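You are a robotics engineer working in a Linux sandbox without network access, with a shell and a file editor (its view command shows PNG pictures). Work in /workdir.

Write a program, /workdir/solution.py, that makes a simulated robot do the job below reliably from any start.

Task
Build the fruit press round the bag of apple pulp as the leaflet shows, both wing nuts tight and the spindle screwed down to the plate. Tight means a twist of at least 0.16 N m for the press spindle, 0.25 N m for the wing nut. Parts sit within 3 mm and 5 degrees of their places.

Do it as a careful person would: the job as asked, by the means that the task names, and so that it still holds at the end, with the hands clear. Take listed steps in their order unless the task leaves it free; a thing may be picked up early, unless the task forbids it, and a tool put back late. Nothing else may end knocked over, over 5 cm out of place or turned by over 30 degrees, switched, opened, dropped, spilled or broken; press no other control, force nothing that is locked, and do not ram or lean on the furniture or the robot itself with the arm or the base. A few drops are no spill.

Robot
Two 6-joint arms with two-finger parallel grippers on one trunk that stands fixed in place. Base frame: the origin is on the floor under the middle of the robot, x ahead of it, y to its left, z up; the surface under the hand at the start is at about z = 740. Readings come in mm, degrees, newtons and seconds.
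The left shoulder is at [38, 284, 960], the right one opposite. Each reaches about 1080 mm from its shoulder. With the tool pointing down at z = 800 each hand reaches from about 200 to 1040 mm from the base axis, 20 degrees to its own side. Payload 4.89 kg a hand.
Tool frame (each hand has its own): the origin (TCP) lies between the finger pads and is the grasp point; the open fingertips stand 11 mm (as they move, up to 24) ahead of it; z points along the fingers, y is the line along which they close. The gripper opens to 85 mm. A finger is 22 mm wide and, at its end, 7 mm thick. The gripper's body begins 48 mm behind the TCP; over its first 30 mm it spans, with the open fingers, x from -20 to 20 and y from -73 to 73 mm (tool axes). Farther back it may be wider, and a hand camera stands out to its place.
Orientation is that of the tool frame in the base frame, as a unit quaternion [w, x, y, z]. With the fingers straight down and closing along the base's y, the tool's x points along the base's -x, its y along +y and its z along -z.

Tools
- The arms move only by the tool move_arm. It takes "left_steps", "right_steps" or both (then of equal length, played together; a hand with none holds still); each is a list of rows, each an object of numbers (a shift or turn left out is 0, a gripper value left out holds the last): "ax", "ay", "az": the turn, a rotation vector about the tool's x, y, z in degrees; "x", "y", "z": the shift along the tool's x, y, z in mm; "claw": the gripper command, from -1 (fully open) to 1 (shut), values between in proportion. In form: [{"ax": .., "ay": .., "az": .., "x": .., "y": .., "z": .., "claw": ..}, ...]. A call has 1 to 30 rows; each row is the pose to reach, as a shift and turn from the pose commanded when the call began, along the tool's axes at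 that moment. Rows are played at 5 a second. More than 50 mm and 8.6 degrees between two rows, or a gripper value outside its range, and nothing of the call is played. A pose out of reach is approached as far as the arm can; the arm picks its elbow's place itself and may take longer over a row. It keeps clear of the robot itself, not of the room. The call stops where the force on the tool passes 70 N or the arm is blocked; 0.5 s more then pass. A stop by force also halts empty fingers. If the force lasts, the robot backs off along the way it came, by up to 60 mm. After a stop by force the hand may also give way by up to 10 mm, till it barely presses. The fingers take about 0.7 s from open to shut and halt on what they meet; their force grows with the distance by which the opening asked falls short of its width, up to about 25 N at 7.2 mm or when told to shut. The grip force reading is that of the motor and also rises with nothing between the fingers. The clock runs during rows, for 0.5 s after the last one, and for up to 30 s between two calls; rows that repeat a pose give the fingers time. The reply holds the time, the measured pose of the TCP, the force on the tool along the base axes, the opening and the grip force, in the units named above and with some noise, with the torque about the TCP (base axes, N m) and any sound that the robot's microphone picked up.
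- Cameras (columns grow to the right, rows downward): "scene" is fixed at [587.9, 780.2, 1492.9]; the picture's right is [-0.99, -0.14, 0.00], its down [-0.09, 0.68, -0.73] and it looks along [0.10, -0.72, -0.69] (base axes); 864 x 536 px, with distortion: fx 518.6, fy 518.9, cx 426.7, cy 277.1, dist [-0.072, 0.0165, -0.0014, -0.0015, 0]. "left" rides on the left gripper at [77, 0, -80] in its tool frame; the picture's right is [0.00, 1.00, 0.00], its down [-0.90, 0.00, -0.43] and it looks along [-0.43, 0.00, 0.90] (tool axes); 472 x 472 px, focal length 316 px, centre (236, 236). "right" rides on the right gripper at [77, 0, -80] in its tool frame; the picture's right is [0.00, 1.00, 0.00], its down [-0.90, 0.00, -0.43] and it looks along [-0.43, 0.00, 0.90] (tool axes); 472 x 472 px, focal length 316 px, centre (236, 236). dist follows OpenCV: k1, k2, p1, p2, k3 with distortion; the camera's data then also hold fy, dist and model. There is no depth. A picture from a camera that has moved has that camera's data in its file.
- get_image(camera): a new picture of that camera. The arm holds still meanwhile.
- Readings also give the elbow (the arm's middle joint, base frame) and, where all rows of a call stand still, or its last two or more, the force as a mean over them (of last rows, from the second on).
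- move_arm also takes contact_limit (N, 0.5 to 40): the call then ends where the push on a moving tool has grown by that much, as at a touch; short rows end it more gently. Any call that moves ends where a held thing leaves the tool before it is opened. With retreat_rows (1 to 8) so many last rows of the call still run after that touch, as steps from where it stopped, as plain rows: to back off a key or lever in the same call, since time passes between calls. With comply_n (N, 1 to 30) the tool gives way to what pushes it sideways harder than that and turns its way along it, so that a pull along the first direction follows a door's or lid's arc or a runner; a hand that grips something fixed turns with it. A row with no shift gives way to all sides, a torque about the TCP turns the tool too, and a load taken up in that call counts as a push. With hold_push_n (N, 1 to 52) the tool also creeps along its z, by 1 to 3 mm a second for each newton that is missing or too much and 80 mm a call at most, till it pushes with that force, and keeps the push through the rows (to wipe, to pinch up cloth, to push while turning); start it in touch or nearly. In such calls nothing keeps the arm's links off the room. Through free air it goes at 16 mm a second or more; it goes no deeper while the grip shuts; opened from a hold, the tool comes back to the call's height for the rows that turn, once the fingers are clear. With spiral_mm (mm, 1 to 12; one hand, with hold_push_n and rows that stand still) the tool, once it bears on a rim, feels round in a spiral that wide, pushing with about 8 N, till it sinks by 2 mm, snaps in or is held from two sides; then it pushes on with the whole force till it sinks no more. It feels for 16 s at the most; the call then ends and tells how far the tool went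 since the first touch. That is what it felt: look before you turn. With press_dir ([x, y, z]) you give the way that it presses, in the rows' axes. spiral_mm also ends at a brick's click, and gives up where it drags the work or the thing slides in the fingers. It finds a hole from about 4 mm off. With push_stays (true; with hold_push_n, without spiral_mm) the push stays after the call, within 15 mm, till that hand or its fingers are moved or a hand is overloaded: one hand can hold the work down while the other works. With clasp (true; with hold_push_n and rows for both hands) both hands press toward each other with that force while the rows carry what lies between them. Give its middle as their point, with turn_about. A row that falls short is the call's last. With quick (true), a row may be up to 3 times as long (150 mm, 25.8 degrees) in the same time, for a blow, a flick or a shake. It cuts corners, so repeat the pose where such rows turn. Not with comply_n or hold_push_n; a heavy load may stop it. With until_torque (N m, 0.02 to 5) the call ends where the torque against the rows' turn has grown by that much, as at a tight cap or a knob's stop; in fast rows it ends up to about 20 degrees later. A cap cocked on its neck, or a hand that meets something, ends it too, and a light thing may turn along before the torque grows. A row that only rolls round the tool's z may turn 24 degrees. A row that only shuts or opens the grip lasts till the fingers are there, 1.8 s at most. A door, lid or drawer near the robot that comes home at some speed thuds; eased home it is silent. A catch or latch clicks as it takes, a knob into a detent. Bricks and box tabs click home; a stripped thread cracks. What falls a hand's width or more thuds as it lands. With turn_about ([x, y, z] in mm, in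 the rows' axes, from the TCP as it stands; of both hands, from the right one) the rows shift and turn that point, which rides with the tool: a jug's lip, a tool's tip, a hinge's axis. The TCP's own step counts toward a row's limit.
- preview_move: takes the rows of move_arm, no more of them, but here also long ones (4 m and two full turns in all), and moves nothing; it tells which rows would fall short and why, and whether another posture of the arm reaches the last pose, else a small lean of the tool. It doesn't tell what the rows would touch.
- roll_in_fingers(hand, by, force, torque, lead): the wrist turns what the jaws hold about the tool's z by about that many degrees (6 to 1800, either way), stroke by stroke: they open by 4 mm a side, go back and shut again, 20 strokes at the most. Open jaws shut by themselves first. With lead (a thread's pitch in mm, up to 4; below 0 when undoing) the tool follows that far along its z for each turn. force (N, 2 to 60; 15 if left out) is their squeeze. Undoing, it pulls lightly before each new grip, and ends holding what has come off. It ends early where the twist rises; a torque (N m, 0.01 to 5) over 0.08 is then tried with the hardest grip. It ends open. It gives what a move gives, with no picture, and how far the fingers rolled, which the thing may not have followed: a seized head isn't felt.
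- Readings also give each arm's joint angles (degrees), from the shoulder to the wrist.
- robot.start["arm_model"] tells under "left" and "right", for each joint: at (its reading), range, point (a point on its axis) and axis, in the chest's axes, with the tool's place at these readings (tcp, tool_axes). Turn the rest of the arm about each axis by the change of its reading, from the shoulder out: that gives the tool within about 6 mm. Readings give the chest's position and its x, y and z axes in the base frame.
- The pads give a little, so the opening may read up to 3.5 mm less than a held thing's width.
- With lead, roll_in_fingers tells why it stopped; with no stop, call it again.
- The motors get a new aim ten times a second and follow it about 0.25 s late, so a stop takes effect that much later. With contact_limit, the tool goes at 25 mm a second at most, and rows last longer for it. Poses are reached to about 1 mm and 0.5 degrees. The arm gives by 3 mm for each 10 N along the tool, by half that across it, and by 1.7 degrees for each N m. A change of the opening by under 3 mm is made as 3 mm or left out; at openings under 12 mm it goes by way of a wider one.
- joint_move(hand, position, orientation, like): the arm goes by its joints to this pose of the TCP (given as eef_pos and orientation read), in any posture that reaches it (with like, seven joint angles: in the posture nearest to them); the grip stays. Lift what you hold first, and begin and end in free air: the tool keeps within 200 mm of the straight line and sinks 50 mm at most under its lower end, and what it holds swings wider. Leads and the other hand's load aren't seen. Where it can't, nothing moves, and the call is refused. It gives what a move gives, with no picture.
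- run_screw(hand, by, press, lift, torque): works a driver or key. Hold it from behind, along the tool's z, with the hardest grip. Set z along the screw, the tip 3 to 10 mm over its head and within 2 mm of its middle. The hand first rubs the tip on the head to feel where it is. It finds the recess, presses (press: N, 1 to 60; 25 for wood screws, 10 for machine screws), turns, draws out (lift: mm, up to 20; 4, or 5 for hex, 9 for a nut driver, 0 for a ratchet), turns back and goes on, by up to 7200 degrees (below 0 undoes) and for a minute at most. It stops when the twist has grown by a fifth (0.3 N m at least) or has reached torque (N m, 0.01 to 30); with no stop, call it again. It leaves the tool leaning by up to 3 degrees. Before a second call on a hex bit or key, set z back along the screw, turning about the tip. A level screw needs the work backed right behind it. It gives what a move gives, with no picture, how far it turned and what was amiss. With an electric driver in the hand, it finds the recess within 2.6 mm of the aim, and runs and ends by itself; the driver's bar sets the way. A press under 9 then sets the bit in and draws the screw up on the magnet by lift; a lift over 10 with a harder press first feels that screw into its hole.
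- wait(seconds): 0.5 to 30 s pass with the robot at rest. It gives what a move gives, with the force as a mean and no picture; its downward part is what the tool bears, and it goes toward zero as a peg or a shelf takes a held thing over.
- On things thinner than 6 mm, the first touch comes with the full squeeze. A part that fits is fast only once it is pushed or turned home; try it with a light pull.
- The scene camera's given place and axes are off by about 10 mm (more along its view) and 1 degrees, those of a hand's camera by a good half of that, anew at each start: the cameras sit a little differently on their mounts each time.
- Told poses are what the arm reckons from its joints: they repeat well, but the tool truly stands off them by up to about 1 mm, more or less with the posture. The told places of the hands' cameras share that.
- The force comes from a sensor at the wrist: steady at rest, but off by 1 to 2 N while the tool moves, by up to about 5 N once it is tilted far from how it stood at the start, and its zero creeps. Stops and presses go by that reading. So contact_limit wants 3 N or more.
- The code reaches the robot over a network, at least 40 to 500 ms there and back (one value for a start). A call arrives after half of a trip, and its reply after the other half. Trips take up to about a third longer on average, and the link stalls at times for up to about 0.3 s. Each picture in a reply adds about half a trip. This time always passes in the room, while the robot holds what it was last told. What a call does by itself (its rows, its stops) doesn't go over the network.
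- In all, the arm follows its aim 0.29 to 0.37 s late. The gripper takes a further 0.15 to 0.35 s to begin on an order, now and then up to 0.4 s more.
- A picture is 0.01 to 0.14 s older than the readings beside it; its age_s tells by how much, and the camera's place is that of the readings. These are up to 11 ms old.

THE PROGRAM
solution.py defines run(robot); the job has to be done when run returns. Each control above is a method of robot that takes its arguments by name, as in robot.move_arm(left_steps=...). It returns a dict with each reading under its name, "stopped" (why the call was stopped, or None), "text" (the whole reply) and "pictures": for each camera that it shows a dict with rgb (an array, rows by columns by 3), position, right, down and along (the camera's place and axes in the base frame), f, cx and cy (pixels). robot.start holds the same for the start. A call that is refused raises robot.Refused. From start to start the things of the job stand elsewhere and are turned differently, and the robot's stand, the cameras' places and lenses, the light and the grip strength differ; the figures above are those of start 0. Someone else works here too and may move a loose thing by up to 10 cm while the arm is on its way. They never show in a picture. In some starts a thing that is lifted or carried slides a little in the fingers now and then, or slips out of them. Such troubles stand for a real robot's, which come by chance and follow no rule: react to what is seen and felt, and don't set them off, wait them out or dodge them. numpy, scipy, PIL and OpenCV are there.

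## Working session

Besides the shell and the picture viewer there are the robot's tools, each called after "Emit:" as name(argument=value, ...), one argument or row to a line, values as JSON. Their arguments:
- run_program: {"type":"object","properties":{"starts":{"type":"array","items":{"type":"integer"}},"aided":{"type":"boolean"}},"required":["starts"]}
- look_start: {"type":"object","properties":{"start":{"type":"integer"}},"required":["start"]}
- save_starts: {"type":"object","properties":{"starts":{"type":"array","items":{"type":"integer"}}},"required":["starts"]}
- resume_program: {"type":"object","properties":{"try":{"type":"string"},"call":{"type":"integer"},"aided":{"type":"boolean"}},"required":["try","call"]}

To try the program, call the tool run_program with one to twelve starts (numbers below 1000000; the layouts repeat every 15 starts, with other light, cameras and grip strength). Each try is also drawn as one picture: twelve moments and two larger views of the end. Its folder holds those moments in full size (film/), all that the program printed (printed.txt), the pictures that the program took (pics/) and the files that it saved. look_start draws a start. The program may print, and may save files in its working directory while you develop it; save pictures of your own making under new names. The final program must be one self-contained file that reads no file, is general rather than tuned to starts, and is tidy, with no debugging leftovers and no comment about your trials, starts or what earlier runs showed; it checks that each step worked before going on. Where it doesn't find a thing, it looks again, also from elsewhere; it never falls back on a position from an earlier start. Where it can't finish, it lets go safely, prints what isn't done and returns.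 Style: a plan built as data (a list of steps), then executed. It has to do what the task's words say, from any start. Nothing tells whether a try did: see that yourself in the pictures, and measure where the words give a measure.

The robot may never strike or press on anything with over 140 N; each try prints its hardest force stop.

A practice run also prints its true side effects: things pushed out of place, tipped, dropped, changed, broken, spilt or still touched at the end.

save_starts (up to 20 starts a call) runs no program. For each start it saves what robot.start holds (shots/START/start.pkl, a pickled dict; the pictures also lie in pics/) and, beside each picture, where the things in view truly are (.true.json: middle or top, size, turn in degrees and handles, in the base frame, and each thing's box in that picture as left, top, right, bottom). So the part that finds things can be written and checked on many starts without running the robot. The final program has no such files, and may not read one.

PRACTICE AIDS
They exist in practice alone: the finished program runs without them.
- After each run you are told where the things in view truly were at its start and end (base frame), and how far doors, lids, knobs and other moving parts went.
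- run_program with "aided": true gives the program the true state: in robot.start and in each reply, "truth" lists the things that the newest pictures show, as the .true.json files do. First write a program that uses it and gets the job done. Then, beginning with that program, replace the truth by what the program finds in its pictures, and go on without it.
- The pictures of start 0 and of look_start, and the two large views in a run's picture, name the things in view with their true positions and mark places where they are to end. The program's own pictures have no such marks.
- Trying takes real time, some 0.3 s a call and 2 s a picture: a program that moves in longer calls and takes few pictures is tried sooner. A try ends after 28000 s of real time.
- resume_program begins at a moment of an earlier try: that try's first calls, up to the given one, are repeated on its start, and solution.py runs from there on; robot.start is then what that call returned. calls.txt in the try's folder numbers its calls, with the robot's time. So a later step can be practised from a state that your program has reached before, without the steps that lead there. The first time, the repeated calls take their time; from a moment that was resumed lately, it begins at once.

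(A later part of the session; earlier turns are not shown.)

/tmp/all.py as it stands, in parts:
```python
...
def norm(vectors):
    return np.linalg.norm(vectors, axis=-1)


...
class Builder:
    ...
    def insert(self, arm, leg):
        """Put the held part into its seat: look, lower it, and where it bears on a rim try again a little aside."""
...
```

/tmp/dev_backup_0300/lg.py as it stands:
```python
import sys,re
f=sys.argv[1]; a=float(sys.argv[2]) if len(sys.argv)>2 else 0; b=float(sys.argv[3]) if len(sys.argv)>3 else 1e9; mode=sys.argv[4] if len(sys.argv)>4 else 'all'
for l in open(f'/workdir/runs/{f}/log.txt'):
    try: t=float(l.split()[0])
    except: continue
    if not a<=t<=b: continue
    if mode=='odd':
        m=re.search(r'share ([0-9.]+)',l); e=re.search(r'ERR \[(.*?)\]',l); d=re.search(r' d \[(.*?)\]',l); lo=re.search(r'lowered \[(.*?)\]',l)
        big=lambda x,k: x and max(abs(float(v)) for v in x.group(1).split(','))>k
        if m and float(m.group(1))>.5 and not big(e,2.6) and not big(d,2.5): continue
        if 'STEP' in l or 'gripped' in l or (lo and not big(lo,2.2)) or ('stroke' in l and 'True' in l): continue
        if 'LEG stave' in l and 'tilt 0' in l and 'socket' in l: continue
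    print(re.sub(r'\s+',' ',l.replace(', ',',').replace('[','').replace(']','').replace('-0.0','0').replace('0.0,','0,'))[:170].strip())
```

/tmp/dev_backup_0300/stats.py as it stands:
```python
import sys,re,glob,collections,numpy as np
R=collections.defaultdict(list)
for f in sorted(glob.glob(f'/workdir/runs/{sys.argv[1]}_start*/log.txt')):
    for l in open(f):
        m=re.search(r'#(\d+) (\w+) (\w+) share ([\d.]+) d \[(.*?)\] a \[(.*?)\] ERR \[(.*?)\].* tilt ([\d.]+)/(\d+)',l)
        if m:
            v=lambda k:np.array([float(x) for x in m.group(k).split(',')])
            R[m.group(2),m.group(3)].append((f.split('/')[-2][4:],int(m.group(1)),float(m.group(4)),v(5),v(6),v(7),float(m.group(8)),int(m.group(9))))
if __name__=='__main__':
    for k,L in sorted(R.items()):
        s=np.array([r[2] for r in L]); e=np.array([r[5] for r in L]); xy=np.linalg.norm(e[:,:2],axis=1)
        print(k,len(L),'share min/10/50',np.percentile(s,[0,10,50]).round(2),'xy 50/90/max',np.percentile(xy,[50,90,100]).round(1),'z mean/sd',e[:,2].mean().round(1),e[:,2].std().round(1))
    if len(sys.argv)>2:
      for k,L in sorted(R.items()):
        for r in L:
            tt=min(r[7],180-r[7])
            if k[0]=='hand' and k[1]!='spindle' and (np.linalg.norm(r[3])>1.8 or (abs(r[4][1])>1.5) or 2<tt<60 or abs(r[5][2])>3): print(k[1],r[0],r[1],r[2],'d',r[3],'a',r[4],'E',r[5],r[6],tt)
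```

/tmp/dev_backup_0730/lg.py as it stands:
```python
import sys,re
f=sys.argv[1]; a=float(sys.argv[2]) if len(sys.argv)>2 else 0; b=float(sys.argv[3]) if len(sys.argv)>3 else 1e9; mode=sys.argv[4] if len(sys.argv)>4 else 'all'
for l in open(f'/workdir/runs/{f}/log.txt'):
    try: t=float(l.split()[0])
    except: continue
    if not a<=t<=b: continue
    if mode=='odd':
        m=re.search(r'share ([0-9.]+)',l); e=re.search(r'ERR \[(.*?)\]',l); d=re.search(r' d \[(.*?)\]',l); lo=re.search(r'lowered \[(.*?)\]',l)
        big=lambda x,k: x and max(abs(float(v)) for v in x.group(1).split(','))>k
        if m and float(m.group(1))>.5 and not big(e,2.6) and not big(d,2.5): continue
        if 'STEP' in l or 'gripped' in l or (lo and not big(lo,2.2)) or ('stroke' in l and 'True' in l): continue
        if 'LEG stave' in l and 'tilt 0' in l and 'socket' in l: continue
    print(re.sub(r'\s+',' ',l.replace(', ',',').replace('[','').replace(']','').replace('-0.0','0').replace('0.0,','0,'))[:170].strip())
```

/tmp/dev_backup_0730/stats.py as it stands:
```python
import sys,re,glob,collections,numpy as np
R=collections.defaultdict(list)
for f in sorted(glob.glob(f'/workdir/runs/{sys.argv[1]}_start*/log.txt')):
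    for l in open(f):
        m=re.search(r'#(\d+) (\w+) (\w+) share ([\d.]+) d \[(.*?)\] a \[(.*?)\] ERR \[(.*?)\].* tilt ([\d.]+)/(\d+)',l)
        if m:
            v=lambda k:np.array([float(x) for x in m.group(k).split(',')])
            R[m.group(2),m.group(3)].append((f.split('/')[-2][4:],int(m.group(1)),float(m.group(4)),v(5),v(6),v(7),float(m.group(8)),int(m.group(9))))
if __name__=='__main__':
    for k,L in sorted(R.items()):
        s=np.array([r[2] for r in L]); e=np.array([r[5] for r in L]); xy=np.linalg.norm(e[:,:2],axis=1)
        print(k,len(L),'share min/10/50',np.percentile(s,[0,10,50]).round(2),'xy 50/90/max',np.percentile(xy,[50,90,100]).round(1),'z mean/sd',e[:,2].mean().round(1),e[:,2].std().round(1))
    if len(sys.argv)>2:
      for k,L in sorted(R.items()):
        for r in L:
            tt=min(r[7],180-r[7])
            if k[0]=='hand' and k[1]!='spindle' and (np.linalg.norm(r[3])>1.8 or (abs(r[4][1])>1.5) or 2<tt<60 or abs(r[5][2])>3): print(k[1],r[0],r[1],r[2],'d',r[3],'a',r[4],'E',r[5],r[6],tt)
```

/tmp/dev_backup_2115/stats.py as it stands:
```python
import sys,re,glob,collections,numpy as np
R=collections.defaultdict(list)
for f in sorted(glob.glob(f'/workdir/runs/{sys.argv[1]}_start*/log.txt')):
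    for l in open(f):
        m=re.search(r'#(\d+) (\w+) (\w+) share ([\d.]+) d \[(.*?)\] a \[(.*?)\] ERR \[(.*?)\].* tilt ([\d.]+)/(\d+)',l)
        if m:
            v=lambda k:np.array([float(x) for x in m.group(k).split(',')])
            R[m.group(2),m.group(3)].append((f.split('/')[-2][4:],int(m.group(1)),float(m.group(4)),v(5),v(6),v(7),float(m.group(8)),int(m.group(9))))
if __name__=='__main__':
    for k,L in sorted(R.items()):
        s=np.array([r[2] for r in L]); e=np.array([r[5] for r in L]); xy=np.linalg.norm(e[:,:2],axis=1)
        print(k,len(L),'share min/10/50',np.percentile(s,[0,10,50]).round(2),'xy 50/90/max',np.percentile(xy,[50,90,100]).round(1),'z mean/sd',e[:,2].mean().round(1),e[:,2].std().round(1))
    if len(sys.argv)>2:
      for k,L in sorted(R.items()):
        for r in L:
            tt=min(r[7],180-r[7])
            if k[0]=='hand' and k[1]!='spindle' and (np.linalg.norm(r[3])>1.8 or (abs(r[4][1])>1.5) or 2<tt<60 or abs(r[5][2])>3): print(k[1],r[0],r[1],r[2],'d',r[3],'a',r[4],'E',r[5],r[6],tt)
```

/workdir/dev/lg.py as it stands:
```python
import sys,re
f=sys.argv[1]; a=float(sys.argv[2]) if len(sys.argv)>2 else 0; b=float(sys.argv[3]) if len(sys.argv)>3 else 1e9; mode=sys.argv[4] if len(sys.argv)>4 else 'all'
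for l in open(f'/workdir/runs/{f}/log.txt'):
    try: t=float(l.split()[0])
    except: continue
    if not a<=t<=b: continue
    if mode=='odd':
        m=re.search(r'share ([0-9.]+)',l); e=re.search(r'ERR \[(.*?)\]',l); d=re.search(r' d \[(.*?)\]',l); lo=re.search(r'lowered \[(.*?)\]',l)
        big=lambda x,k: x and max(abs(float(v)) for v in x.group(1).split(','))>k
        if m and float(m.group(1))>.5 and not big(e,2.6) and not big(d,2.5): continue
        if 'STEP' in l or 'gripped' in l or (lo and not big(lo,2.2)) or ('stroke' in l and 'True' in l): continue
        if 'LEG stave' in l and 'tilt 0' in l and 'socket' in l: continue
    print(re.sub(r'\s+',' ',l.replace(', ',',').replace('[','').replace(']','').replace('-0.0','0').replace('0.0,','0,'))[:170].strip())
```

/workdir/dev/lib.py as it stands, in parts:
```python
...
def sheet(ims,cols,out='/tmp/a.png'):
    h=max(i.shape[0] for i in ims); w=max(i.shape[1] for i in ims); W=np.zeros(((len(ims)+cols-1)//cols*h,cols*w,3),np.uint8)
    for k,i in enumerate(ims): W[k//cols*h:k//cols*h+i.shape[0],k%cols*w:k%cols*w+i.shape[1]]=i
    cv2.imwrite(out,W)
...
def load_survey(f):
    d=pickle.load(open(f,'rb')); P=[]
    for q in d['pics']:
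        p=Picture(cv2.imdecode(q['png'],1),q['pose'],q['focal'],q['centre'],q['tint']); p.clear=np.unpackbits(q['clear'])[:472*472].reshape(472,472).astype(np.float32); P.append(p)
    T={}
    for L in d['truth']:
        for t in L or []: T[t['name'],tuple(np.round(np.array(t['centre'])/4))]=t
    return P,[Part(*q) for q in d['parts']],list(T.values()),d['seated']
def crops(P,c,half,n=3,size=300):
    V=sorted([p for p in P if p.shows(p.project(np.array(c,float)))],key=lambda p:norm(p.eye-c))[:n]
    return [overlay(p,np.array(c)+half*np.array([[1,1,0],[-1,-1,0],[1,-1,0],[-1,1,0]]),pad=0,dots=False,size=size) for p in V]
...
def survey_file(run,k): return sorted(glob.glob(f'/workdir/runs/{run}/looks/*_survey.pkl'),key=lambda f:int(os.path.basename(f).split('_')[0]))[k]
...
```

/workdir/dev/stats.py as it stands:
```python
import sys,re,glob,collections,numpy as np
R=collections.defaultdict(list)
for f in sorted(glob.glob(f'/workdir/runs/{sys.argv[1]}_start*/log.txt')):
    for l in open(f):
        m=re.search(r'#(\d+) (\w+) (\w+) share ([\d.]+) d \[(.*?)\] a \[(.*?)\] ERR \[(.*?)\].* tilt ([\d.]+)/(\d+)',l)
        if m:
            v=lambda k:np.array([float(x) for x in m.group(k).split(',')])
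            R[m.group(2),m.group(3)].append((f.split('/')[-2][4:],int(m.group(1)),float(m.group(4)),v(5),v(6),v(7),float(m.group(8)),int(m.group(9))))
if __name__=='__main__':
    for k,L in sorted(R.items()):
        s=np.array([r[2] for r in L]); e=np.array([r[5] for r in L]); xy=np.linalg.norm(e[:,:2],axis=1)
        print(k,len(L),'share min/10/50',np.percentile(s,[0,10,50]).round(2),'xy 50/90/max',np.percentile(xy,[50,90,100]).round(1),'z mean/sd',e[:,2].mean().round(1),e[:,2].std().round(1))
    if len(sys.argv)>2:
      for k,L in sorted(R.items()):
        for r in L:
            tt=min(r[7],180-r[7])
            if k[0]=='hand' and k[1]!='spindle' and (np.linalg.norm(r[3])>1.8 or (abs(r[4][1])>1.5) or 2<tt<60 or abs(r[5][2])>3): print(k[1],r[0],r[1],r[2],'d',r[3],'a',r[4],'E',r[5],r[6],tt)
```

View /tmp/a.png

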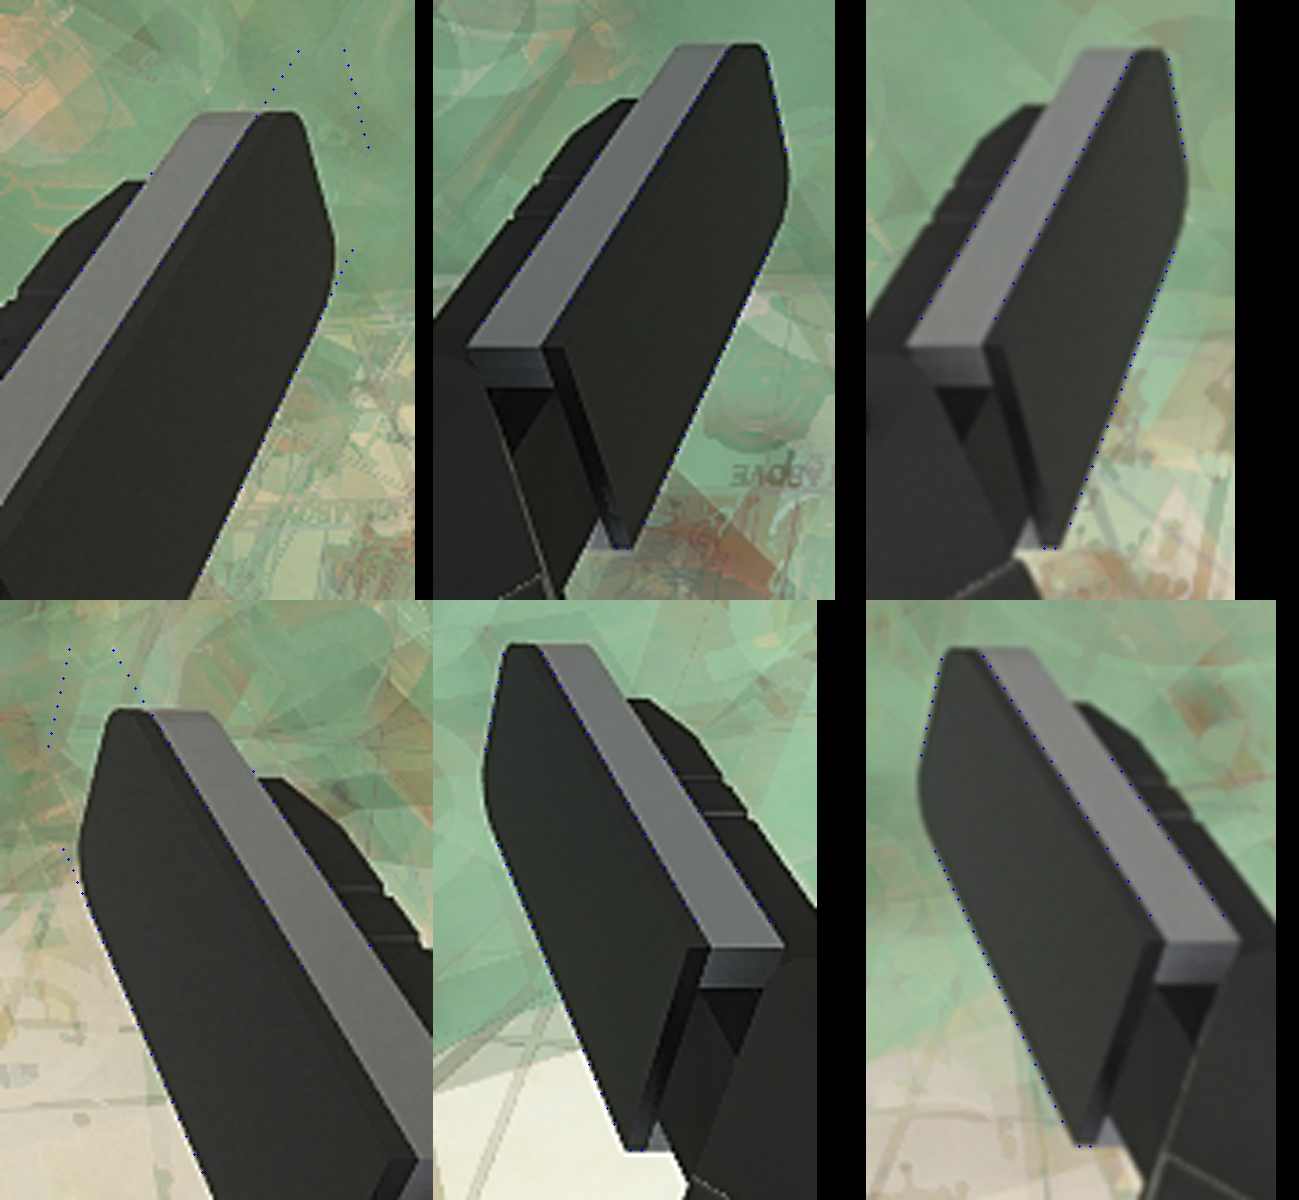

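```bash
cd /workdir/dev; for s in 105 101 104 108 102; do echo == $s; grep "TROUBLE\|INJ\|SURVEY\|PULL\|LEG [^s]\|LEG spi" /workdir/runs/030_start$s/log.txt | sed 's/ sta([0-9,-]*)//g' | cut -c1-230; done; python stats.py 030 2>&1 | tail -30
```

```text
== 105
    88 SURVEY missing 0 cpu 73.67 pan(784,-5,801) bag(807,-190,778) hoo(879,362,747) pla(1008,-170,752) bea(673,-303,748) nut(920,-219,749) nut(943,-5,749) spi(921,-324,817)
    88 PULL left [783.9, -7.7, 740.0] -177.71 -> [713.9, -27.7, 740.0] -177.71 w 16
   144 PULL left [729.1, -15.9, 740.0] -168.99 -> [709.1, -25.9, 740.0] -168.99 w 16
   177 LEG bag right tilt 12 w 57 [807.4, -189.9, 745.4] -> the bag in the pan
   555 LEG hoop left tilt 0 w 20 [879.6, 362.0, 740.0] -> the hoop on the staves
   592 LEG plate right tilt 24 w 30 [1007.8, -170.2, 740.0] -> the plate on the bag
   635 LEG beam right tilt 0 w 36 [673.5, -303.2, 740.0] -> the beam on the posts
   673 LEG nut right tilt 0 w 16.5 [920.4, -218.8, 740.0] -> wing nut 1 on its post
   692 INJECTED nut row 9 of 19 [878.8, -99.5, 810.3] from pan 182.46
   692 TROUBLE the nut was let go for practice | _dropping < insert < carry_out < fit
   800 SURVEY missing 0 cpu 296.46 pan(715,-17,801) nut(943,-5,749) nut(902,-148,749,t0.71,l0) spi(921,-324,817)
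   800 LEG nut right tilt 0 w 16.5 [901.9, -148.2, 740.0] -> wing nut 1 on its post
  1176 LEG nut left tilt 24 w 16.5 [942.8, -5.2, 740.0] -> [840.0, 100.0, 740.0]
  1215 LEG nut left tilt 0 w 16.5 [840.4, 99.4, 740.0] -> wing nut 2 on its post
  1539 LEG spindle right tilt 0 w 20 [921.1, -323.6, 746.0] -> the spindle in the beam
  1571 INJECTED spindle row 10 of 25 [906.8, -167.7, 863.3] from pan 242.37
  1571 TROUBLE the spindle was let go for practice | _dropping < insert < carry_out < fit
  1678 SURVEY missing 0 cpu 391.31 pan(715,-16,801) spi(878,-161,758,t0.67,l81)
  1678 LEG spindle right tilt 21 w 12.6 [925.7, -212.7, 747.1] -> [900.0, -1.6, 745.5]
  1749 LEG spindle right tilt 27 w 12 [900.2, -1.4, 749.4] -> the spindle in the beam
  2098 TROUBLE the spindle does not go into its seat | insert < carry_out < fit
  2224 SURVEY missing 0 cpu 490.1 pan(715,-17,801) spi(904,-75,750,t0.68,l86)
  2224 LEG spindle right tilt 26 w 12 [896.9, -4.4, 744.4] -> the spindle in the beam
  2330 TROUBLE there is no free way for the arm | route < travel < _dropping < screw
  2434 SURVEY missing 0 cpu 503.84 pan(715,-17,801)
== 101
    93 SURVEY missing 0 cpu 75.53 pan(793,129,801) bag(797,-120,778) hoo(1067,403,747) pla(976,-92,752) bea(671,-200,748) nut(968,-349,749) nut(894,-303,749) spi(1030,-226,817)
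    93 LEG bag right tilt 12 w 57 [797.3, -119.8, 745.6] -> the bag in the pan
   558 LEG hoop left tilt 24 w 20 [1067.0, 402.5, 740.0] -> the hoop on the staves
   579 INJECTED hoop row 22 of 24 [838.7, 103.9, 938.0] from pan 54.49
   579 TROUBLE the hoop was let go for practice | _dropping < insert < carry_out < fit
   674 SURVEY missing 0 cpu 168.19 pan(793,129,801) hoo(814,178,902,t0.76,l25) pla(976,-92,752) bea(671,-201,748) nut(894,-303,749) nut(968,-349,749) spi(1030,-226,817)
   674 LEG hoop left tilt 25 w 20 [814.7, 180.4, 895.0] -> the hoop on the staves
   747 LEG plate right tilt 24 w 30 [975.7, -91.7, 740.0] -> the plate on the bag
   760 TROUBLE the plate is not where it should be | look_at < take < carry_out < fit
   876 SURVEY missing 0 cpu 321.11 pan(793,129,801) pla(951,-36,752,t0.70,l0) bea(671,-201,748) nut(968,-349,749) nut(894,-303,749) spi(1030,-226,817)
   876 LEG plate right tilt 24 w 30 [951.1, -36.5, 740.0] -> the plate on the bag
   954 LEG beam left tilt 0 w 36 [671.0, -200.6, 740.0] -> the beam on the posts
  1025 LEG nut right tilt 0 w 16.5 [893.7, -302.6, 740.0] -> wing nut 1 on its post
  1057 INJECTED nut row 22 of 25 [781.8, 26.5, 975.3] from pan 103.44
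  1057 TROUBLE the nut was let go for practice | _dropping < insert < carry_out < fit
  1173 SURVEY missing 0 cpu 422.71 pan(794,129,801) nut(968,-349,749) nut(827,7,749,t0.74,l0) spi(1030,-226,817)
  1173 LEG nut right tilt 12 w 16.5 [826.7, 6.8, 740.0] -> [690.0, -20.0, 740.0]
  1241 LEG nut left tilt 0 w 16.5 [690.3, -20.2, 740.0] -> wing nut 1 on its post
  1544 LEG nut right tilt 12 w 39 [967.6, -349.1, 740.0] -> [690.0, -35.0, 740.0]
  1588 LEG nut left tilt 0 w 16.5 [689.5, -35.5, 740.0] -> wing nut 2 on its post
  1906 LEG spindle right tilt 60 w 12 [1029.6, -226.5, 746.0] -> the spindle in the beam
  1938 INJECTED spindle row 20 of 39 [926.2, 2.3, 788.0] from pan 184.96
  1938 TROUBLE the spindle was let go for practice | _dropping < insert < carry_out < fit
  2052 SURVEY missing 0 cpu 521.33 pan(794,129,801) spi(951,-38,749,t0.66,l88)
  2052 LEG spindle right tilt 28 w 12 [994.0, 18.4, 746.4] -> the spindle in the beam
== 104
    80 SURVEY missing 0 cpu 75.46 pan(898,125,801) bag(805,-85,777) hoo(937,393,747) pla(1031,-159,752) bea(679,-189,748) nut(804,-221,749) nut(837,-276,749) spi(919,-212,817)
   115 PULL left [900.5, 125.7, 740.0] -83.51 -> [820.5, 165.7, 740.0] -83.51 w 16
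   136 LEG bag left tilt 12 w 57 [805.2, -85.2, 744.6] -> the bag in the pan
   485 LEG hoop left tilt 0 w 20 [936.9, 393.0, 740.0] -> the hoop on the staves
   517 LEG plate right tilt 36 w 30 [1030.7, -158.7, 740.0] -> the plate on the bag
   541 INJECTED plate row 13 of 25 [939.5, 23.0, 887.1] from pan 181.69
   541 TROUBLE the plate was let go for practice | _dropping < insert < carry_out < fit
   626 SURVEY missing 0 cpu 197.81 pan(828,168,801) pla(976,-24,753,t0.73,l0) bea(679,-189,748) nut(804,-221,749) nut(837,-276,749) spi(919,-212,817)
   626 LEG plate right tilt 24 w 30 [976.2, -24.2, 740.8] -> the plate on the bag
   696 LEG beam left tilt 0 w 36 [679.0, -189.3, 740.0] -> the beam on the posts
   746 LEG nut right tilt 0 w 16.5 [804.0, -220.9, 740.0] -> [720.0, 40.0, 740.0]
   781 LEG nut left tilt 0 w 16.5 [720.6, 40.3, 740.0] -> wing nut 1 on its post
   814 INJECTED nut row 16 of 22 [750.6, 246.6, 926.5] from pan 112.4
   814 TROUBLE the nut was let go for practice | _dropping < insert < carry_out < fit
   918 SURVEY missing 0 cpu 300.42 pan(828,168,801) nut(837,-276,749) nut(712,226,749,t0.83,l0) spi(919,-212,817)
   918 LEG nut left tilt 0 w 39 [711.6, 225.8, 740.0] -> [705.0, 55.0, 740.0]
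   982 LEG nut left tilt 0 w 16.5 [704.8, 55.5, 740.0] -> wing nut 1 on its post
  1270 LEG nut right tilt 0 w 16.5 [836.7, -275.7, 740.0] -> [720.0, 40.0, 740.0]
  1307 LEG nut left tilt 0 w 16.5 [720.2, 40.2, 740.0] -> wing nut 2 on its post
  1607 LEG spindle right tilt 60 w 12 [918.7, -212.3, 746.0] -> the spindle in the beam
  1637 INJECTED spindle row 9 of 42 [862.9, -130.9, 826.3] from pan 301.06
  1637 TROUBLE the spindle was let go for practice | _dropping < insert < carry_out < fit
  1742 SURVEY missing 0 cpu 391.53 pan(828,168,801) spi(929,-134,751,t0.71,l87)
  1742 LEG spindle right tilt 20 w 55.28 [858.4, -144.8, 747.8] -> [649.5, 29.4, 747.3]
  1812 TROUBLE no spindle is to be had | fit
  1903 SURVEY missing 0 cpu 479.18 pan(828,168,801) spi(709,46,749,t0.71,l88)
  1903 LEG spindle left tilt 21 w 12 [639.1, 32.8, 746.9] -> the spindle in the beam
  1980 TROUBLE there is no free way for the arm | route < travel < _dropping < screw
  2078 SURVEY missing 0 cpu 493.61 pan(828,168,801)
== 108
    81 SURVEY missing 0 cpu 115.25 pan(782,106,801) bag(808,-138,777) hoo(943,453,747) pla(1017,-172,756,t0.75,l0) bea(820,-383,751,t0.80,l0) nut(646,-254,749) nut(753,-297,749) spi(1008,-289,817)
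    81 PULL left [784.5, 106.8, 740.0] -63.86 -> [774.5, 116.8, 740.0] -63.86 w 16
   128 LEG bag right tilt 12 w 57 [807.9, -137.7, 745.0] -> the bag in the pan
   500 LEG hoop left tilt 0 w 20 [943.2, 453.0, 740.0] -> the hoop on the staves
   536 LEG plate right tilt 24 w 30 [1017.3, -172.4, 744.0] -> the plate on the bag
   580 LEG beam right tilt 36 w 36 [819.3, -382.8, 743.2] -> the beam on the posts
   620 LEG nut left tilt 0 w 16.5 [646.1, -253.6, 740.0] -> wing nut 1 on its post
   945 LEG nut right tilt 0 w 16.5 [752.7, -296.5, 740.0] -> [690.0, -35.0, 740.0]
   983 INJECTED nut row 16 of 17 [689.5, -34.8, 786.9] from pan 173.69
   983 TROUBLE the nut was let go for practice | _dropping < set_down < carry_out < fit
  1088 SURVEY missing 0 cpu 319.59 pan(777,111,801) nut(684,-68,751,t0.69,l0) spi(1009,-289,817)
  1088 LEG nut left tilt 0 w 16.5 [683.8, -68.0, 741.3] -> wing nut 2 on its post
  1433 LEG spindle right tilt 60 w 12 [1008.4, -288.7, 746.0] -> the spindle in the beam
  1466 INJECTED spindle row 26 of 40 [697.5, -57.0, 799.5] from pan 189.13
  1466 TROUBLE the spindle was let go for practice | _dropping < insert < carry_out < fit
  1565 SURVEY missing 0 cpu 413.4 pan(778,111,801) spi(711,-81,751,t0.68,l86)
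  1565 LEG spindle left tilt 27 w 12 [779.3, -60.3, 746.7] -> the spindle in the beam
  1651 TROUBLE there is no free way for the arm | route < travel < _dropping < screw
  1747 SURVEY missing 0 cpu 427.71 pan(777,111,801)
== 102
    84 SURVEY missing 0 cpu 74.82 pan(907,112,801) bag(840,-79,776) hoo(972,534,747) pla(764,-235,752) bea(645,-231,748) nut(1030,-166,749) nut(740,-90,749) spi(901,-210,817)
   119 PULL left [907.6, 115.4, 740.0] -3.51 -> [797.6, 115.4, 740.0] 36.49 w 16
   141 LEG bag left tilt 12 w 57 [840.3, -79.4, 743.7] -> the bag in the pan
   174 INJECTED bag row 16 of 32 [791.5, 26.7, 879.6] from pan 99.08
   174 TROUBLE the bag was let go for practice | _dropping < insert < carry_out < fit
   258 SURVEY missing 0 cpu 257.87 pan(807,123,801) bag(738,-13,769,t0.69,l89) hoo(972,534,747) pla(764,-235,752) bea(645,-232,748) nut(1030,-165,749) nut(739,-90,749) spi(901,-210,817)
   258 LEG bag left tilt 44 w 74 [768.2, -0.8, 768.4] -> [690.0, -20.0, 740.0]
   328 LEG bag left tilt 12 w 57 [690.0, -19.6, 740.0] -> the bag in the pan
   690 LEG hoop left tilt 0 w 20 [972.4, 533.5, 740.0] -> the hoop on the staves
   715 INJECTED hoop row 17 of 29 [749.8, 321.6, 856.8] from pan 203.87
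   715 TROUBLE the hoop was let go for practice | _dropping < insert < carry_out < fit
   815 SURVEY missing 0 cpu 402.79 pan(807,123,801) hoo(810,337,760,t0.85,l12) pla(764,-235,752) bea(645,-232,748) nut(1030,-165,749) nut(740,-90,749) spi(902,-210,817)
   815 LEG hoop left tilt 12 w 20 [808.9, 337.5, 752.8] -> the hoop on the staves
   888 LEG plate right tilt 12 w 30 [764.2, -235.0, 740.0] -> the plate on the bag
   936 LEG beam left tilt 0 w 36 [645.5, -231.5, 740.0] -> the beam on the posts
   991 LEG nut left tilt 0 w 16.5 [739.5, -90.3, 740.0] -> wing nut 1 on its post
  1283 LEG nut right tilt 24 w 16.5 [1030.0, -165.5, 740.0] -> [720.0, -35.0, 740.0]
  1328 LEG nut left tilt 0 w 16.5 [721.0, -34.9, 740.0] -> wing nut 2 on its post
  1641 LEG spindle right tilt 24 w 20 [901.4, -210.4, 746.0] -> the spindle in the beam
('final', 'beam') 5 share min/10/50 [0.84 0.84 0.86] xy 50/90/max [0.6 1.4 1.9] z mean/sd -0.9 0.3
('final', 'hoop') 5 share min/10/50 [0.69 0.72 0.79] xy 50/90/max [0.5 1.4 1.8] z mean/sd 0.0 0.3
('final', 'nut') 10 share min/10/50 [0.53 0.61 0.76] xy 50/90/max [0.7 1.  1. ] z mean/sd -0.8 0.4
('final', 'plate') 5 share min/10/50 [0.55 0.59 0.69] xy 50/90/max [0.5 2.1 2.4] z mean/sd -1.0 0.3
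('final', 'spindle') 5 share min/10/50 [0.79 0.82 0.87] xy 50/90/max [1.1 1.5 1.6] z mean/sd -0.3 0.3
('hand', 'bag') 23 share min/10/50 [0.4  0.55 0.64] xy 50/90/max [0.6 1.  1.7] z mean/sd -0.1 0.8
('hand', 'beam') 14 share min/10/50 [0.64 0.68 0.72] xy 50/90/max [1.4 3.2 3.6] z mean/sd 0.3 0.9
('hand', 'hoop') 16 share min/10/50 [0.59 0.7  0.76] xy 50/90/max [0.9 1.3 1.6] z mean/sd 0.0 0.8
('hand', 'nut') 34 share min/10/50 [0.25 0.65 0.76] xy 50/90/max [0.9 1.5 2.4] z mean/sd -0.1 0.7
('hand', 'plate') 14 share min/10/50 [0.41 0.49 0.6 ] xy 50/90/max [0.5 0.9 1.1] z mean/sd 0.5 0.9
('hand', 'spindle') 17 share min/10/50 [0.22 0.24 0.48] xy 50/90/max [ 1.   5.1 12.6] z mean/sd 1.2 1.6
('hand', 'stave') 170 share min/10/50 [0.4  0.63 0.82] xy 50/90/max [0.9 1.9 4.9] z mean/sd -0.6 1.1
('part', 'bag') 26 share min/10/50 [0.61 0.65 0.73] xy 50/90/max [0.7 1.2 1.2] z mean/sd -0.2 0.6
('part', 'beam') 14 share min/10/50 [0.72 0.77 0.86] xy 50/90/max [0.7 2.3 3.4] z mean/sd -0.5 1.7
('part', 'hoop') 19 share min/10/50 [0.6  0.7  0.76] xy 50/90/max [1.  1.8 2. ] z mean/sd -0.3 0.4
('part', 'nut') 62 share min/10/50 [0.57 0.63 0.84] xy 50/90/max [0.7 1.3 2.3] z mean/sd -0.2 0.5
('part', 'plate') 18 share min/10/50 [0.07 0.13 0.8 ] xy 50/90/max [ 1.  55.9 93. ] z mean/sd -0.1 0.6
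('part', 'spindle') 29 share min/10/50 [0.51 0.56 0.88] xy 50/90/max [1.  1.8 4.7] z mean/sd 0.9 1.2
('part', 'stave') 170 share min/10/50 [0.61 0.8  0.9 ] xy 50/90/max [0.9 1.6 2.9] z mean/sd -0.0 0.6
('press', 'beam') 19 share min/10/50 [0.61 0.61 0.75] xy 50/90/max [0.8 2.6 4.4] z mean/sd 0.1 0.4
('press', 'pan') 294 share min/10/50 [0.39 0.62 0.76] xy 50/90/max [0.9 2.  5.7] z mean/sd -0.3 0.5
```

```bash
cd /workdir/dev; for s in 107 110 114 103; do echo == $s; grep "TROUBLE\|INJ\|SURVEY\|PULL\|LEG [^s]\|LEG spi\|MOVE F" /workdir/runs/030_start$s/log.txt | sed 's/ sta([0-9,-]*)//g' | cut -c1-200 | awk 'NR<=26'; done; export OMP_NUM_THREADS=1; (python t_first.py 1 101 102 104 105  > /tmp/s1.txt &  python t_first.py 1 107 108 110 114 > /tmp/s2.txt; wait); cat /tmp/s1.txt /tmp/s2.txt
```

```text
== 107
    77 SURVEY missing 0 cpu 77.5 pan(870,140,801) bag(815,-96,776) hoo(993,510,747) pla(944,-84,752) bea(763,-336,748) nut(649,-144,749) nut(681,-65,749) spi(1047,-155,817)
    77 PULL left [871.1, 142.2, 740.0] -27.17 -> [781.1, 192.2, 740.0] -27.17 w 16
   132 LEG bag left tilt 12 w 57 [815.1, -96.5, 743.5] -> the bag in the pan
   546 LEG hoop left tilt 0 w 20 [993.3, 510.1, 740.0] -> the hoop on the staves
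   565 INJECTED hoop row 21 of 22 [757.7, 236.5, 931.8] from pan 53.25
   565 TROUBLE the hoop was let go for practice | _dropping < insert < carry_out < fit
   642 SURVEY missing 1 cpu 286.53 pan(790,193,801) pla(944,-84,752) bea(763,-336,748) nut(649,-144,749) nut(681,-66,749) spi(1047,-155,817)
   735 SURVEY missing 0 cpu 383.03 pan(790,193,801) hoo(815,-97,752,t0.59,l0) pla(943,-84,752) bea(763,-337,748) nut(649,-143,749) nut(682,-65,749) spi(1047,-155,817)
   735 PULL left [791.8, 195.4, 740.0] -26.67 -> [781.8, 205.4, 740.0] -26.67 w 26
   788 TROUBLE no hoop is to be had | fit
   884 SURVEY missing 0 cpu 473.28 pan(786,195,801) hoo(815,-96,752,t0.62,l0) pla(945,-83,752) bea(763,-336,748) nut(649,-143,749) nut(682,-65,749) spi(1048,-155,817)
   884 TROUBLE no hoop is to be had | fit
  1008 SURVEY missing 0 cpu 568.57 pan(786,195,801) hoo(815,-96,751,t0.58,l0) pla(945,-83,752) bea(763,-335,748) nut(681,-65,749) nut(648,-143,749) spi(1048,-154,817)
  1008 TROUBLE no hoop is to be had | fit
  1128 SURVEY missing 0 cpu 650.87 pan(786,196,801) hoo(815,-97,747,t0.58,l0) pla(943,-84,752) bea(763,-337,748) nut(682,-65,749) nut(649,-144,749) spi(1047,-155,817)
  1128 TROUBLE no hoop is to be had | fit
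  1248 SURVEY missing 0 cpu 738.06 pan(786,195,801) hoo(816,-97,747,t0.58,l0) pla(945,-83,752) bea(763,-336,748) nut(649,-143,749) nut(682,-65,749) spi(1048,-154,817)
  1248 TROUBLE no hoop is to be had | fit
  1370 SURVEY missing 0 cpu 824.89 pan(786,195,801) hoo(815,-96,752,t0.58,l0) pla(945,-83,752) bea(763,-335,748) nut(681,-65,749) nut(648,-143,749) spi(1048,-154,817)
  1370 TROUBLE no hoop is to be had | fit
  1491 SURVEY missing 1 cpu 907.11 pan(786,196,801) pla(944,-84,752) bea(763,-337,748) nut(649,-144,749) nut(682,-65,749) spi(1047,-155,817)
  1613 SURVEY missing 0 cpu 1007.96 pan(786,195,801) hoo(815,-97,752,t0.62,l0) pla(943,-84,752) bea(763,-336,748) nut(649,-143,749) nut(682,-65,749) spi(1047,-155,817)
  1613 TROUBLE no hoop is to be had | fit
  1731 SURVEY missing 0 cpu 1092.31 pan(786,195,801) hoo(815,-96,752,t0.58,l0) pla(945,-83,752) bea(763,-336,748) nut(649,-143,749) nut(682,-65,749) spi(1048,-155,817)
  1731 TROUBLE no hoop is to be had | fit
== 110
    83 SURVEY missing 0 cpu 79.55 pan(822,38,801) bag(819,-181,778) hoo(947,252,747) pla(961,-177,752) bea(677,-299,748) nut(807,-294,749) nut(667,25,749) spi(991,-284,817)
   145 PULL left [825.2, 38.1, 740.0] -87.32 -> [775.2, 58.1, 740.0] -87.32 w 16
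   172 LEG bag right tilt 12 w 57 [818.6, -181.5, 745.2] -> the bag in the pan
   588 LEG hoop left tilt 0 w 20 [946.8, 252.3, 740.0] -> the hoop on the staves
   622 LEG plate right tilt 12 w 30 [960.6, -177.5, 740.0] -> the plate on the bag
   633 TROUBLE the plate is not where it should be | look_at < take < carry_out < fit
   727 SURVEY missing 0 cpu 300.39 pan(780,58,801) pla(947,-122,752,t0.64,l0) bea(677,-299,748) nut(807,-294,749) nut(667,25,749) spi(991,-285,817)
   727 LEG plate right tilt 12 w 30 [947.0, -121.6, 740.0] -> the plate on the bag
   800 LEG beam right tilt 0 w 36 [677.4, -299.3, 740.0] -> the beam on the posts
   829 INJECTED beam row 23 of 24 [783.0, 58.7, 971.8] from pan 0.97
   829 TROUBLE the beam was let go for practice | _dropping < insert < carry_out < fit
   932 SURVEY missing 1 cpu 412.57 pan(781,58,801) nut(807,-294,749) nut(667,25,749) spi(991,-285,817)
  1063 SURVEY missing 1 cpu 543.12 pan(780,58,801) nut(807,-294,749) nut(667,25,749) spi(992,-285,817)
  1191 SURVEY missing 1 cpu 676.34 pan(780,58,801) nut(807,-294,749) nut(667,25,749) spi(992,-285,817)
  1191 LEG nut left tilt 12 w 16.5 [667.0, 25.2, 740.0] -> [885.0, 205.0, 740.0]
  1258 PULL right [783.1, 58.4, 740.0] -86.22 -> [703.1, -91.6, 740.0] -86.22 w 9
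  1290 TROUBLE no beam is to be had | fit
  1390 SURVEY missing 1 cpu 832.23 pan(718,-62,801) nut(808,-294,749) nut(886,204,749) spi(991,-285,817)
  1518 SURVEY missing 1 cpu 986.4 pan(718,-61,801) nut(808,-294,749) nut(886,204,749) spi(992,-285,817)
  1642 SURVEY missing 1 cpu 1146.56 pan(718,-61,801) nut(807,-294,749) nut(886,204,749) spi(992,-285,817)
  1642 PULL left [721.0, -61.2, 740.0] -86.37 -> [761.0, 98.8, 740.0] -86.37 w 26
  1707 TROUBLE no beam is to be had | fit
  1804 SURVEY missing 1 cpu 1249.59 pan(750,81,801) nut(808,-294,749) nut(886,204,749) spi(992,-285,817)
  1929 SURVEY missing 1 cpu 1362.43 pan(750,81,801) nut(808,-294,749) nut(886,204,749) spi(992,-285,817)
  2068 SURVEY missing 1 cpu 1493.4 pan(750,81,801) nut(807,-294,749) nut(886,204,749) spi(992,-285,817)
  2068 PULL right [752.9, 80.9, 740.0] -90.04 -> [712.9, -79.1, 740.0] -90.04 w 26
== 114
    75 SURVEY missing 0 cpu 78.13 pan(877,230,801) bag(769,24,777) hoo(925,439,747) pla(916,20,752) bea(751,-251,748) nut(644,-35,749) nut(881,-193,749) spi(951,-103,817)
   132 PULL left [877.0, 227.4, 740.0] -178.34 -> [797.0, 247.4, 740.0] -178.34 w 16
   169 LEG bag left tilt 12 w 57 [768.6, 24.2, 745.1] -> the bag in the pan
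   198 INJECTED bag row 6 of 16 [796.1, 117.8, 841.7] from pan 134.88
   198 TROUBLE the bag was let go for practice | _dropping < insert < carry_out < fit
   273 SURVEY missing 0 cpu 261.28 pan(811,256,801) bag(786,6,778,t0.73,l78) hoo(925,439,747) pla(916,20,752) bea(751,-251,748) nut(644,-35,749) nut(880,-193,749) spi(951,-103,817)
   273 LEG bag left tilt 24 w 66 [788.4, 37.6, 771.3] -> [916.5, 158.6, 768.5]
   343 LEG bag left tilt 45 w 74 [916.9, 158.3, 769.8] -> [900.0, 130.0, 740.0]
   378 LEG bag left tilt 12 w 57 [900.0, 130.1, 740.0] -> the bag in the pan
   757 INJECTED stave row 13 of 13 [760.5, 265.5, 984.4] from pan 53.27
   757 TROUBLE the stave was let go for practice | _dropping < insert < carry_out < fit
   850 SURVEY missing 0 cpu 460.66 pan(811,256,801) sta(762,284,840,t0.85,l33) hoo(925,439,747) pla(916,20,752) bea(751,-251,748) nut(644,-35,749) nut(881,-193,749) spi(951,-103,817)
   956 LEG hoop left tilt 0 w 20 [925.5, 438.5, 740.0] -> the hoop on the staves
   993 LEG plate left tilt 12 w 30 [915.9, 20.1, 740.0] -> the plate on the bag
  1030 LEG beam left tilt 12 w 36 [750.9, -251.1, 740.0] -> the beam on the posts
  1144 TROUBLE the beam has left the fingers | send < play < line < rise < insert < carry_out < fit
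  1234 SURVEY missing 0 cpu 509.68 pan(811,255,801) bea(811,251,928,t0.66,l6) nut(644,-35,749) nut(881,-194,749) spi(951,-103,817)
  1234 LEG beam left tilt 6 w 36 [811.9, 251.0, 919.8] -> the beam on the posts
  1288 TROUBLE the beam has left the fingers | send < play < _dropping < insert < carry_out < fit
  1376 SURVEY missing 0 cpu 593.04 pan(811,255,801) bea(811,250,926,t0.67,l172) nut(644,-35,749) nut(881,-193,749) spi(951,-103,817)
  1376 LEG beam left tilt 0 w 37.62 [810.6, 248.9, 934.4] -> [900.6, 429.2, 768.5]
  1426    MOVE FAILED False 276.93 89.43 stopped in row 4 (left hand): the held thing left the tool; the commanded pose is now the measured one [814.1, 251.4, 986.6] [899.6, 430.4, 793.4] [0.2, 0.5, -
  1426 TROUBLE the left arm did not get where it was sent | move < travel < _dropping < set_down < carry_out < uncover < fit
  1521 SURVEY missing 0 cpu 622.47 pan(811,254,801) nut(644,-35,749) nut(881,-193,749) spi(951,-103,817)
  1521 LEG nut left tilt 0 w 16.5 [643.8, -35.5, 740.0] -> wing nut 1 on its post
  1844 LEG nut right tilt 0 w 16.5 [880.9, -193.2, 740.0] -> [690.0, 130.0, 740.0]
== 103
    84 SURVEY missing 0 cpu 78.04 pan(823,-24,801) bag(778,-249,778) hoo(884,279,747) pla(919,-262,752) bea(666,-379,748) nut(759,-435,749) nut(800,-364,749) spi(893,-387,817)
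   192 PULL left [825.9, -24.0, 740.0] -88.42 -> [765.9, 46.0, 740.0] -88.42 w 16
   214 LEG bag right tilt 12 w 57 [777.9, -249.3, 746.0] -> the bag in the pan
   248 INJECTED bag row 16 of 18 [769.0, 43.6, 891.2] from pan 0.36
   248 TROUBLE the bag was let go for practice | _dropping < insert < carry_out < fit
   336 SURVEY missing 1 cpu 331.34 pan(767,44,801) sta(765,226,744,t0.63,l90) hoo(884,279,747) pla(919,-262,752) bea(666,-380,748) nut(759,-435,749) nut(800,-364,749) spi(893,-387,817)
   450 SURVEY missing 1 cpu 576.26 pan(767,44,801) sta(696,334,750,t0.67,l90) hoo(884,279,747) pla(919,-262,752) bea(667,-380,748) nut(760,-435,749) nut(800,-364,749) spi(892,-387,817)
101 pan75 hoo75 pla67 bag68 bea64 spi86 sta72 nut83 65s
102 pan78 hoo83 pla76 bag65 bea71 spi76 sta80 nut70 61s
104 pan77 hoo84 pla63 bag76 bea80 spi75 sta78 nut84 63s
105 pan47 hoo71 pla79 bag66 bea81 spi84 sta70 nut59 63s
107 pan74 hoo89 pla57 bag64 bea67 spi71 sta75 nut76 63s
108 pan66 hoo83 pla52 bag72 bea49 spi58 sta80 nut69 66s
110 pan66 hoo60 pla77 bag58 bea65 spi74 sta66 nut68 68s
114 pan66 hoo83 pla66 bag79 bea75 spi68 sta81 nut81 66s
```

```bash
cd /workdir/dev; export OMP_NUM_THREADS=1; cat > /tmp/k6.py <<'E'
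import sys; sys.path.insert(0,'/workdir/dev')
from lib import *
ims=[]
for run,k,c,h in (('030_start107',0,(800,225,850),120),('030_start103',0,(767,44,830),110),('030_start114',-1,(811,29,765),100),('030_start114',2,(811,250,920),140)):
    P,parts,T,ns=load_survey(survey_file(run,k)); ims+=crops(P,c,h,4,320)
    print(run,[(t['name'],t['centre'],t['tilt']) for t in T if norm(np.array(t['centre'])-c)<70 and t['name']!='stave'])
sheet(ims,4)
E
python /tmp/k6.py; python lg.py 030_start114 1030 1150 all | cut -c1-190 | head -70
```

```text
030_start107 [('press pan', [786.0, 186.0, 834.0], 0), ('muslin pulp bag', [792.0, 195.0, 823.0], 0), ('steel hoop', [817.0, 247.0, 848.0], 58)]
030_start103 [('press pan', [759.0, 43.0, 834.0], 0)]
030_start114 [('press spindle', [811.0, 29.0, 765.0], 102)]
030_start114 [('steel hoop', [811.0, 252.0, 877.0], 0), ('pressing plate', [812.0, 253.0, 878.0], 0), ('cross beam', [811.0, 251.0, 929.0], 6)]
1030 #130 part plate share 0.80 d 0.2,-0.8,0.5 a 0,0,-0.5 ERR 0.4,-1.2,0 tilt 0.0/0
1030 accept? 0.2,-0.8 0.5 0.0 0
1030 STEP put the beam on the posts call 461 cpu 470
1030 LEG beam left tilt 12 w 36 750.9,-251.1,740.0 -> the beam on the posts
1035 #131 press pan share 0.78 d -0.6,-0.9,-0.2 a 0,0,0.3 ERR 0,-2.2,-0.2 y0 tilt 0.0/0
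1040 #132 part beam share 0.81 d -1.3,1.1,1.2 a -0.3,-0.3,0 ERR -1.5,0,1.2 y0 tilt 0.4/0
1048 gripped 36.0 of 36 at -0.4,0.5,0.2 F -0.5,-0.3,-0.3
1058 #133 hand beam share 0.77 d 1.0,0,-0.2 a 0,0,0.1 ERR -3.2,-0.9,1.4 y-0 tilt 0.1/1
1064 #134 hand beam share 0.72 d 0.1,0,0 a 0,0,0.1 ERR -3.2,-1.7,1.2 y-0 tilt 0.1/1
1070 lowered 0.5,-0.4,25.3 True F -0.7,-0.2,-2.5
1071 lowered 0.6,-0.3,25.3 True F -0.9,0.4,-2.7
1076 lowered -0.4,0.5,25.1 True F -0.9,-0.3,-2.8
1078 lowered -0.2,0.6,25.1 True F -1.1,-0.5,-2.3
1082 lowered -0.5,-0.6,24.8 True F -1.4,0.1,-2.3
1084 lowered -0.4,-0.5,24.9 True F -1.1,-0.4,-2.8
1089 lowered -0.2,0.2,25.1 True F -1.0,-0.5,-2.8
1090 lowered 0,0.3,25.1 True F -1.0,-0.3,-2.7
1095 lowered -0.2,0,25.1 True F -1.1,-0.1,-2.5
1097 lowered 0,0.1,25.1 True F -1.1,0.1,-3.0
1102 lowered 0.2,-0.2,25.1 True F -1.6,-0.2,-2.4
1103 lowered 0.4,-0.2,25.1 True F -1.3,-0.2,-2.0
1108 lowered -0.5,0.2,25.0 True F -0.7,-0.1,-2.3
1109 lowered -0.3,0.3,25.0 True F -0.8,-0.2,-2.8
1113 #135 hand beam share 0.64 d 0,0,0.0 a 0,0,0.1 ERR -2.6,-0.8,0.4 y-0 tilt 0.2/0
1118 #136 hand beam share 0.68 d 0,0,0 a 0,0,0.0 ERR -2.6,-1.4,0.9 y0 tilt 0.3/0
1124 lowered -0.1,-0.6,25.0 True F -1.2,-0.6,-2.3
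1126 lowered 0.1,-0.6,25.0 True F -1.3,0.1,-2.3
1134 TEXT the left tool went since the first touch: -3.1,-0.6,-12.2
1134 TEXT stopped in row 3 (left hand): it sank and bears again,or is held from two sides; the commanded pose is now the measured one
1134 felt -2.8,-0.9,13.0 F -1.8,0,3.6
1140 TEXT the left tool went since the first touch: -0.1,0,-0.3
1140 TEXT stopped in row 3 (left hand): it sank and bears again,or is held from two sides; the commanded pose is now the measured one
1140 felt -2.9,-0.9,12.6 F -2.0,-0.5,4.3
1144 TEXT stopped in row 4 (left hand): the held thing left the tool; the commanded pose is now the measured one
1144 TROUBLE the beam has left the fingers | send < play < line < rise < insert < carry_out < fit
```

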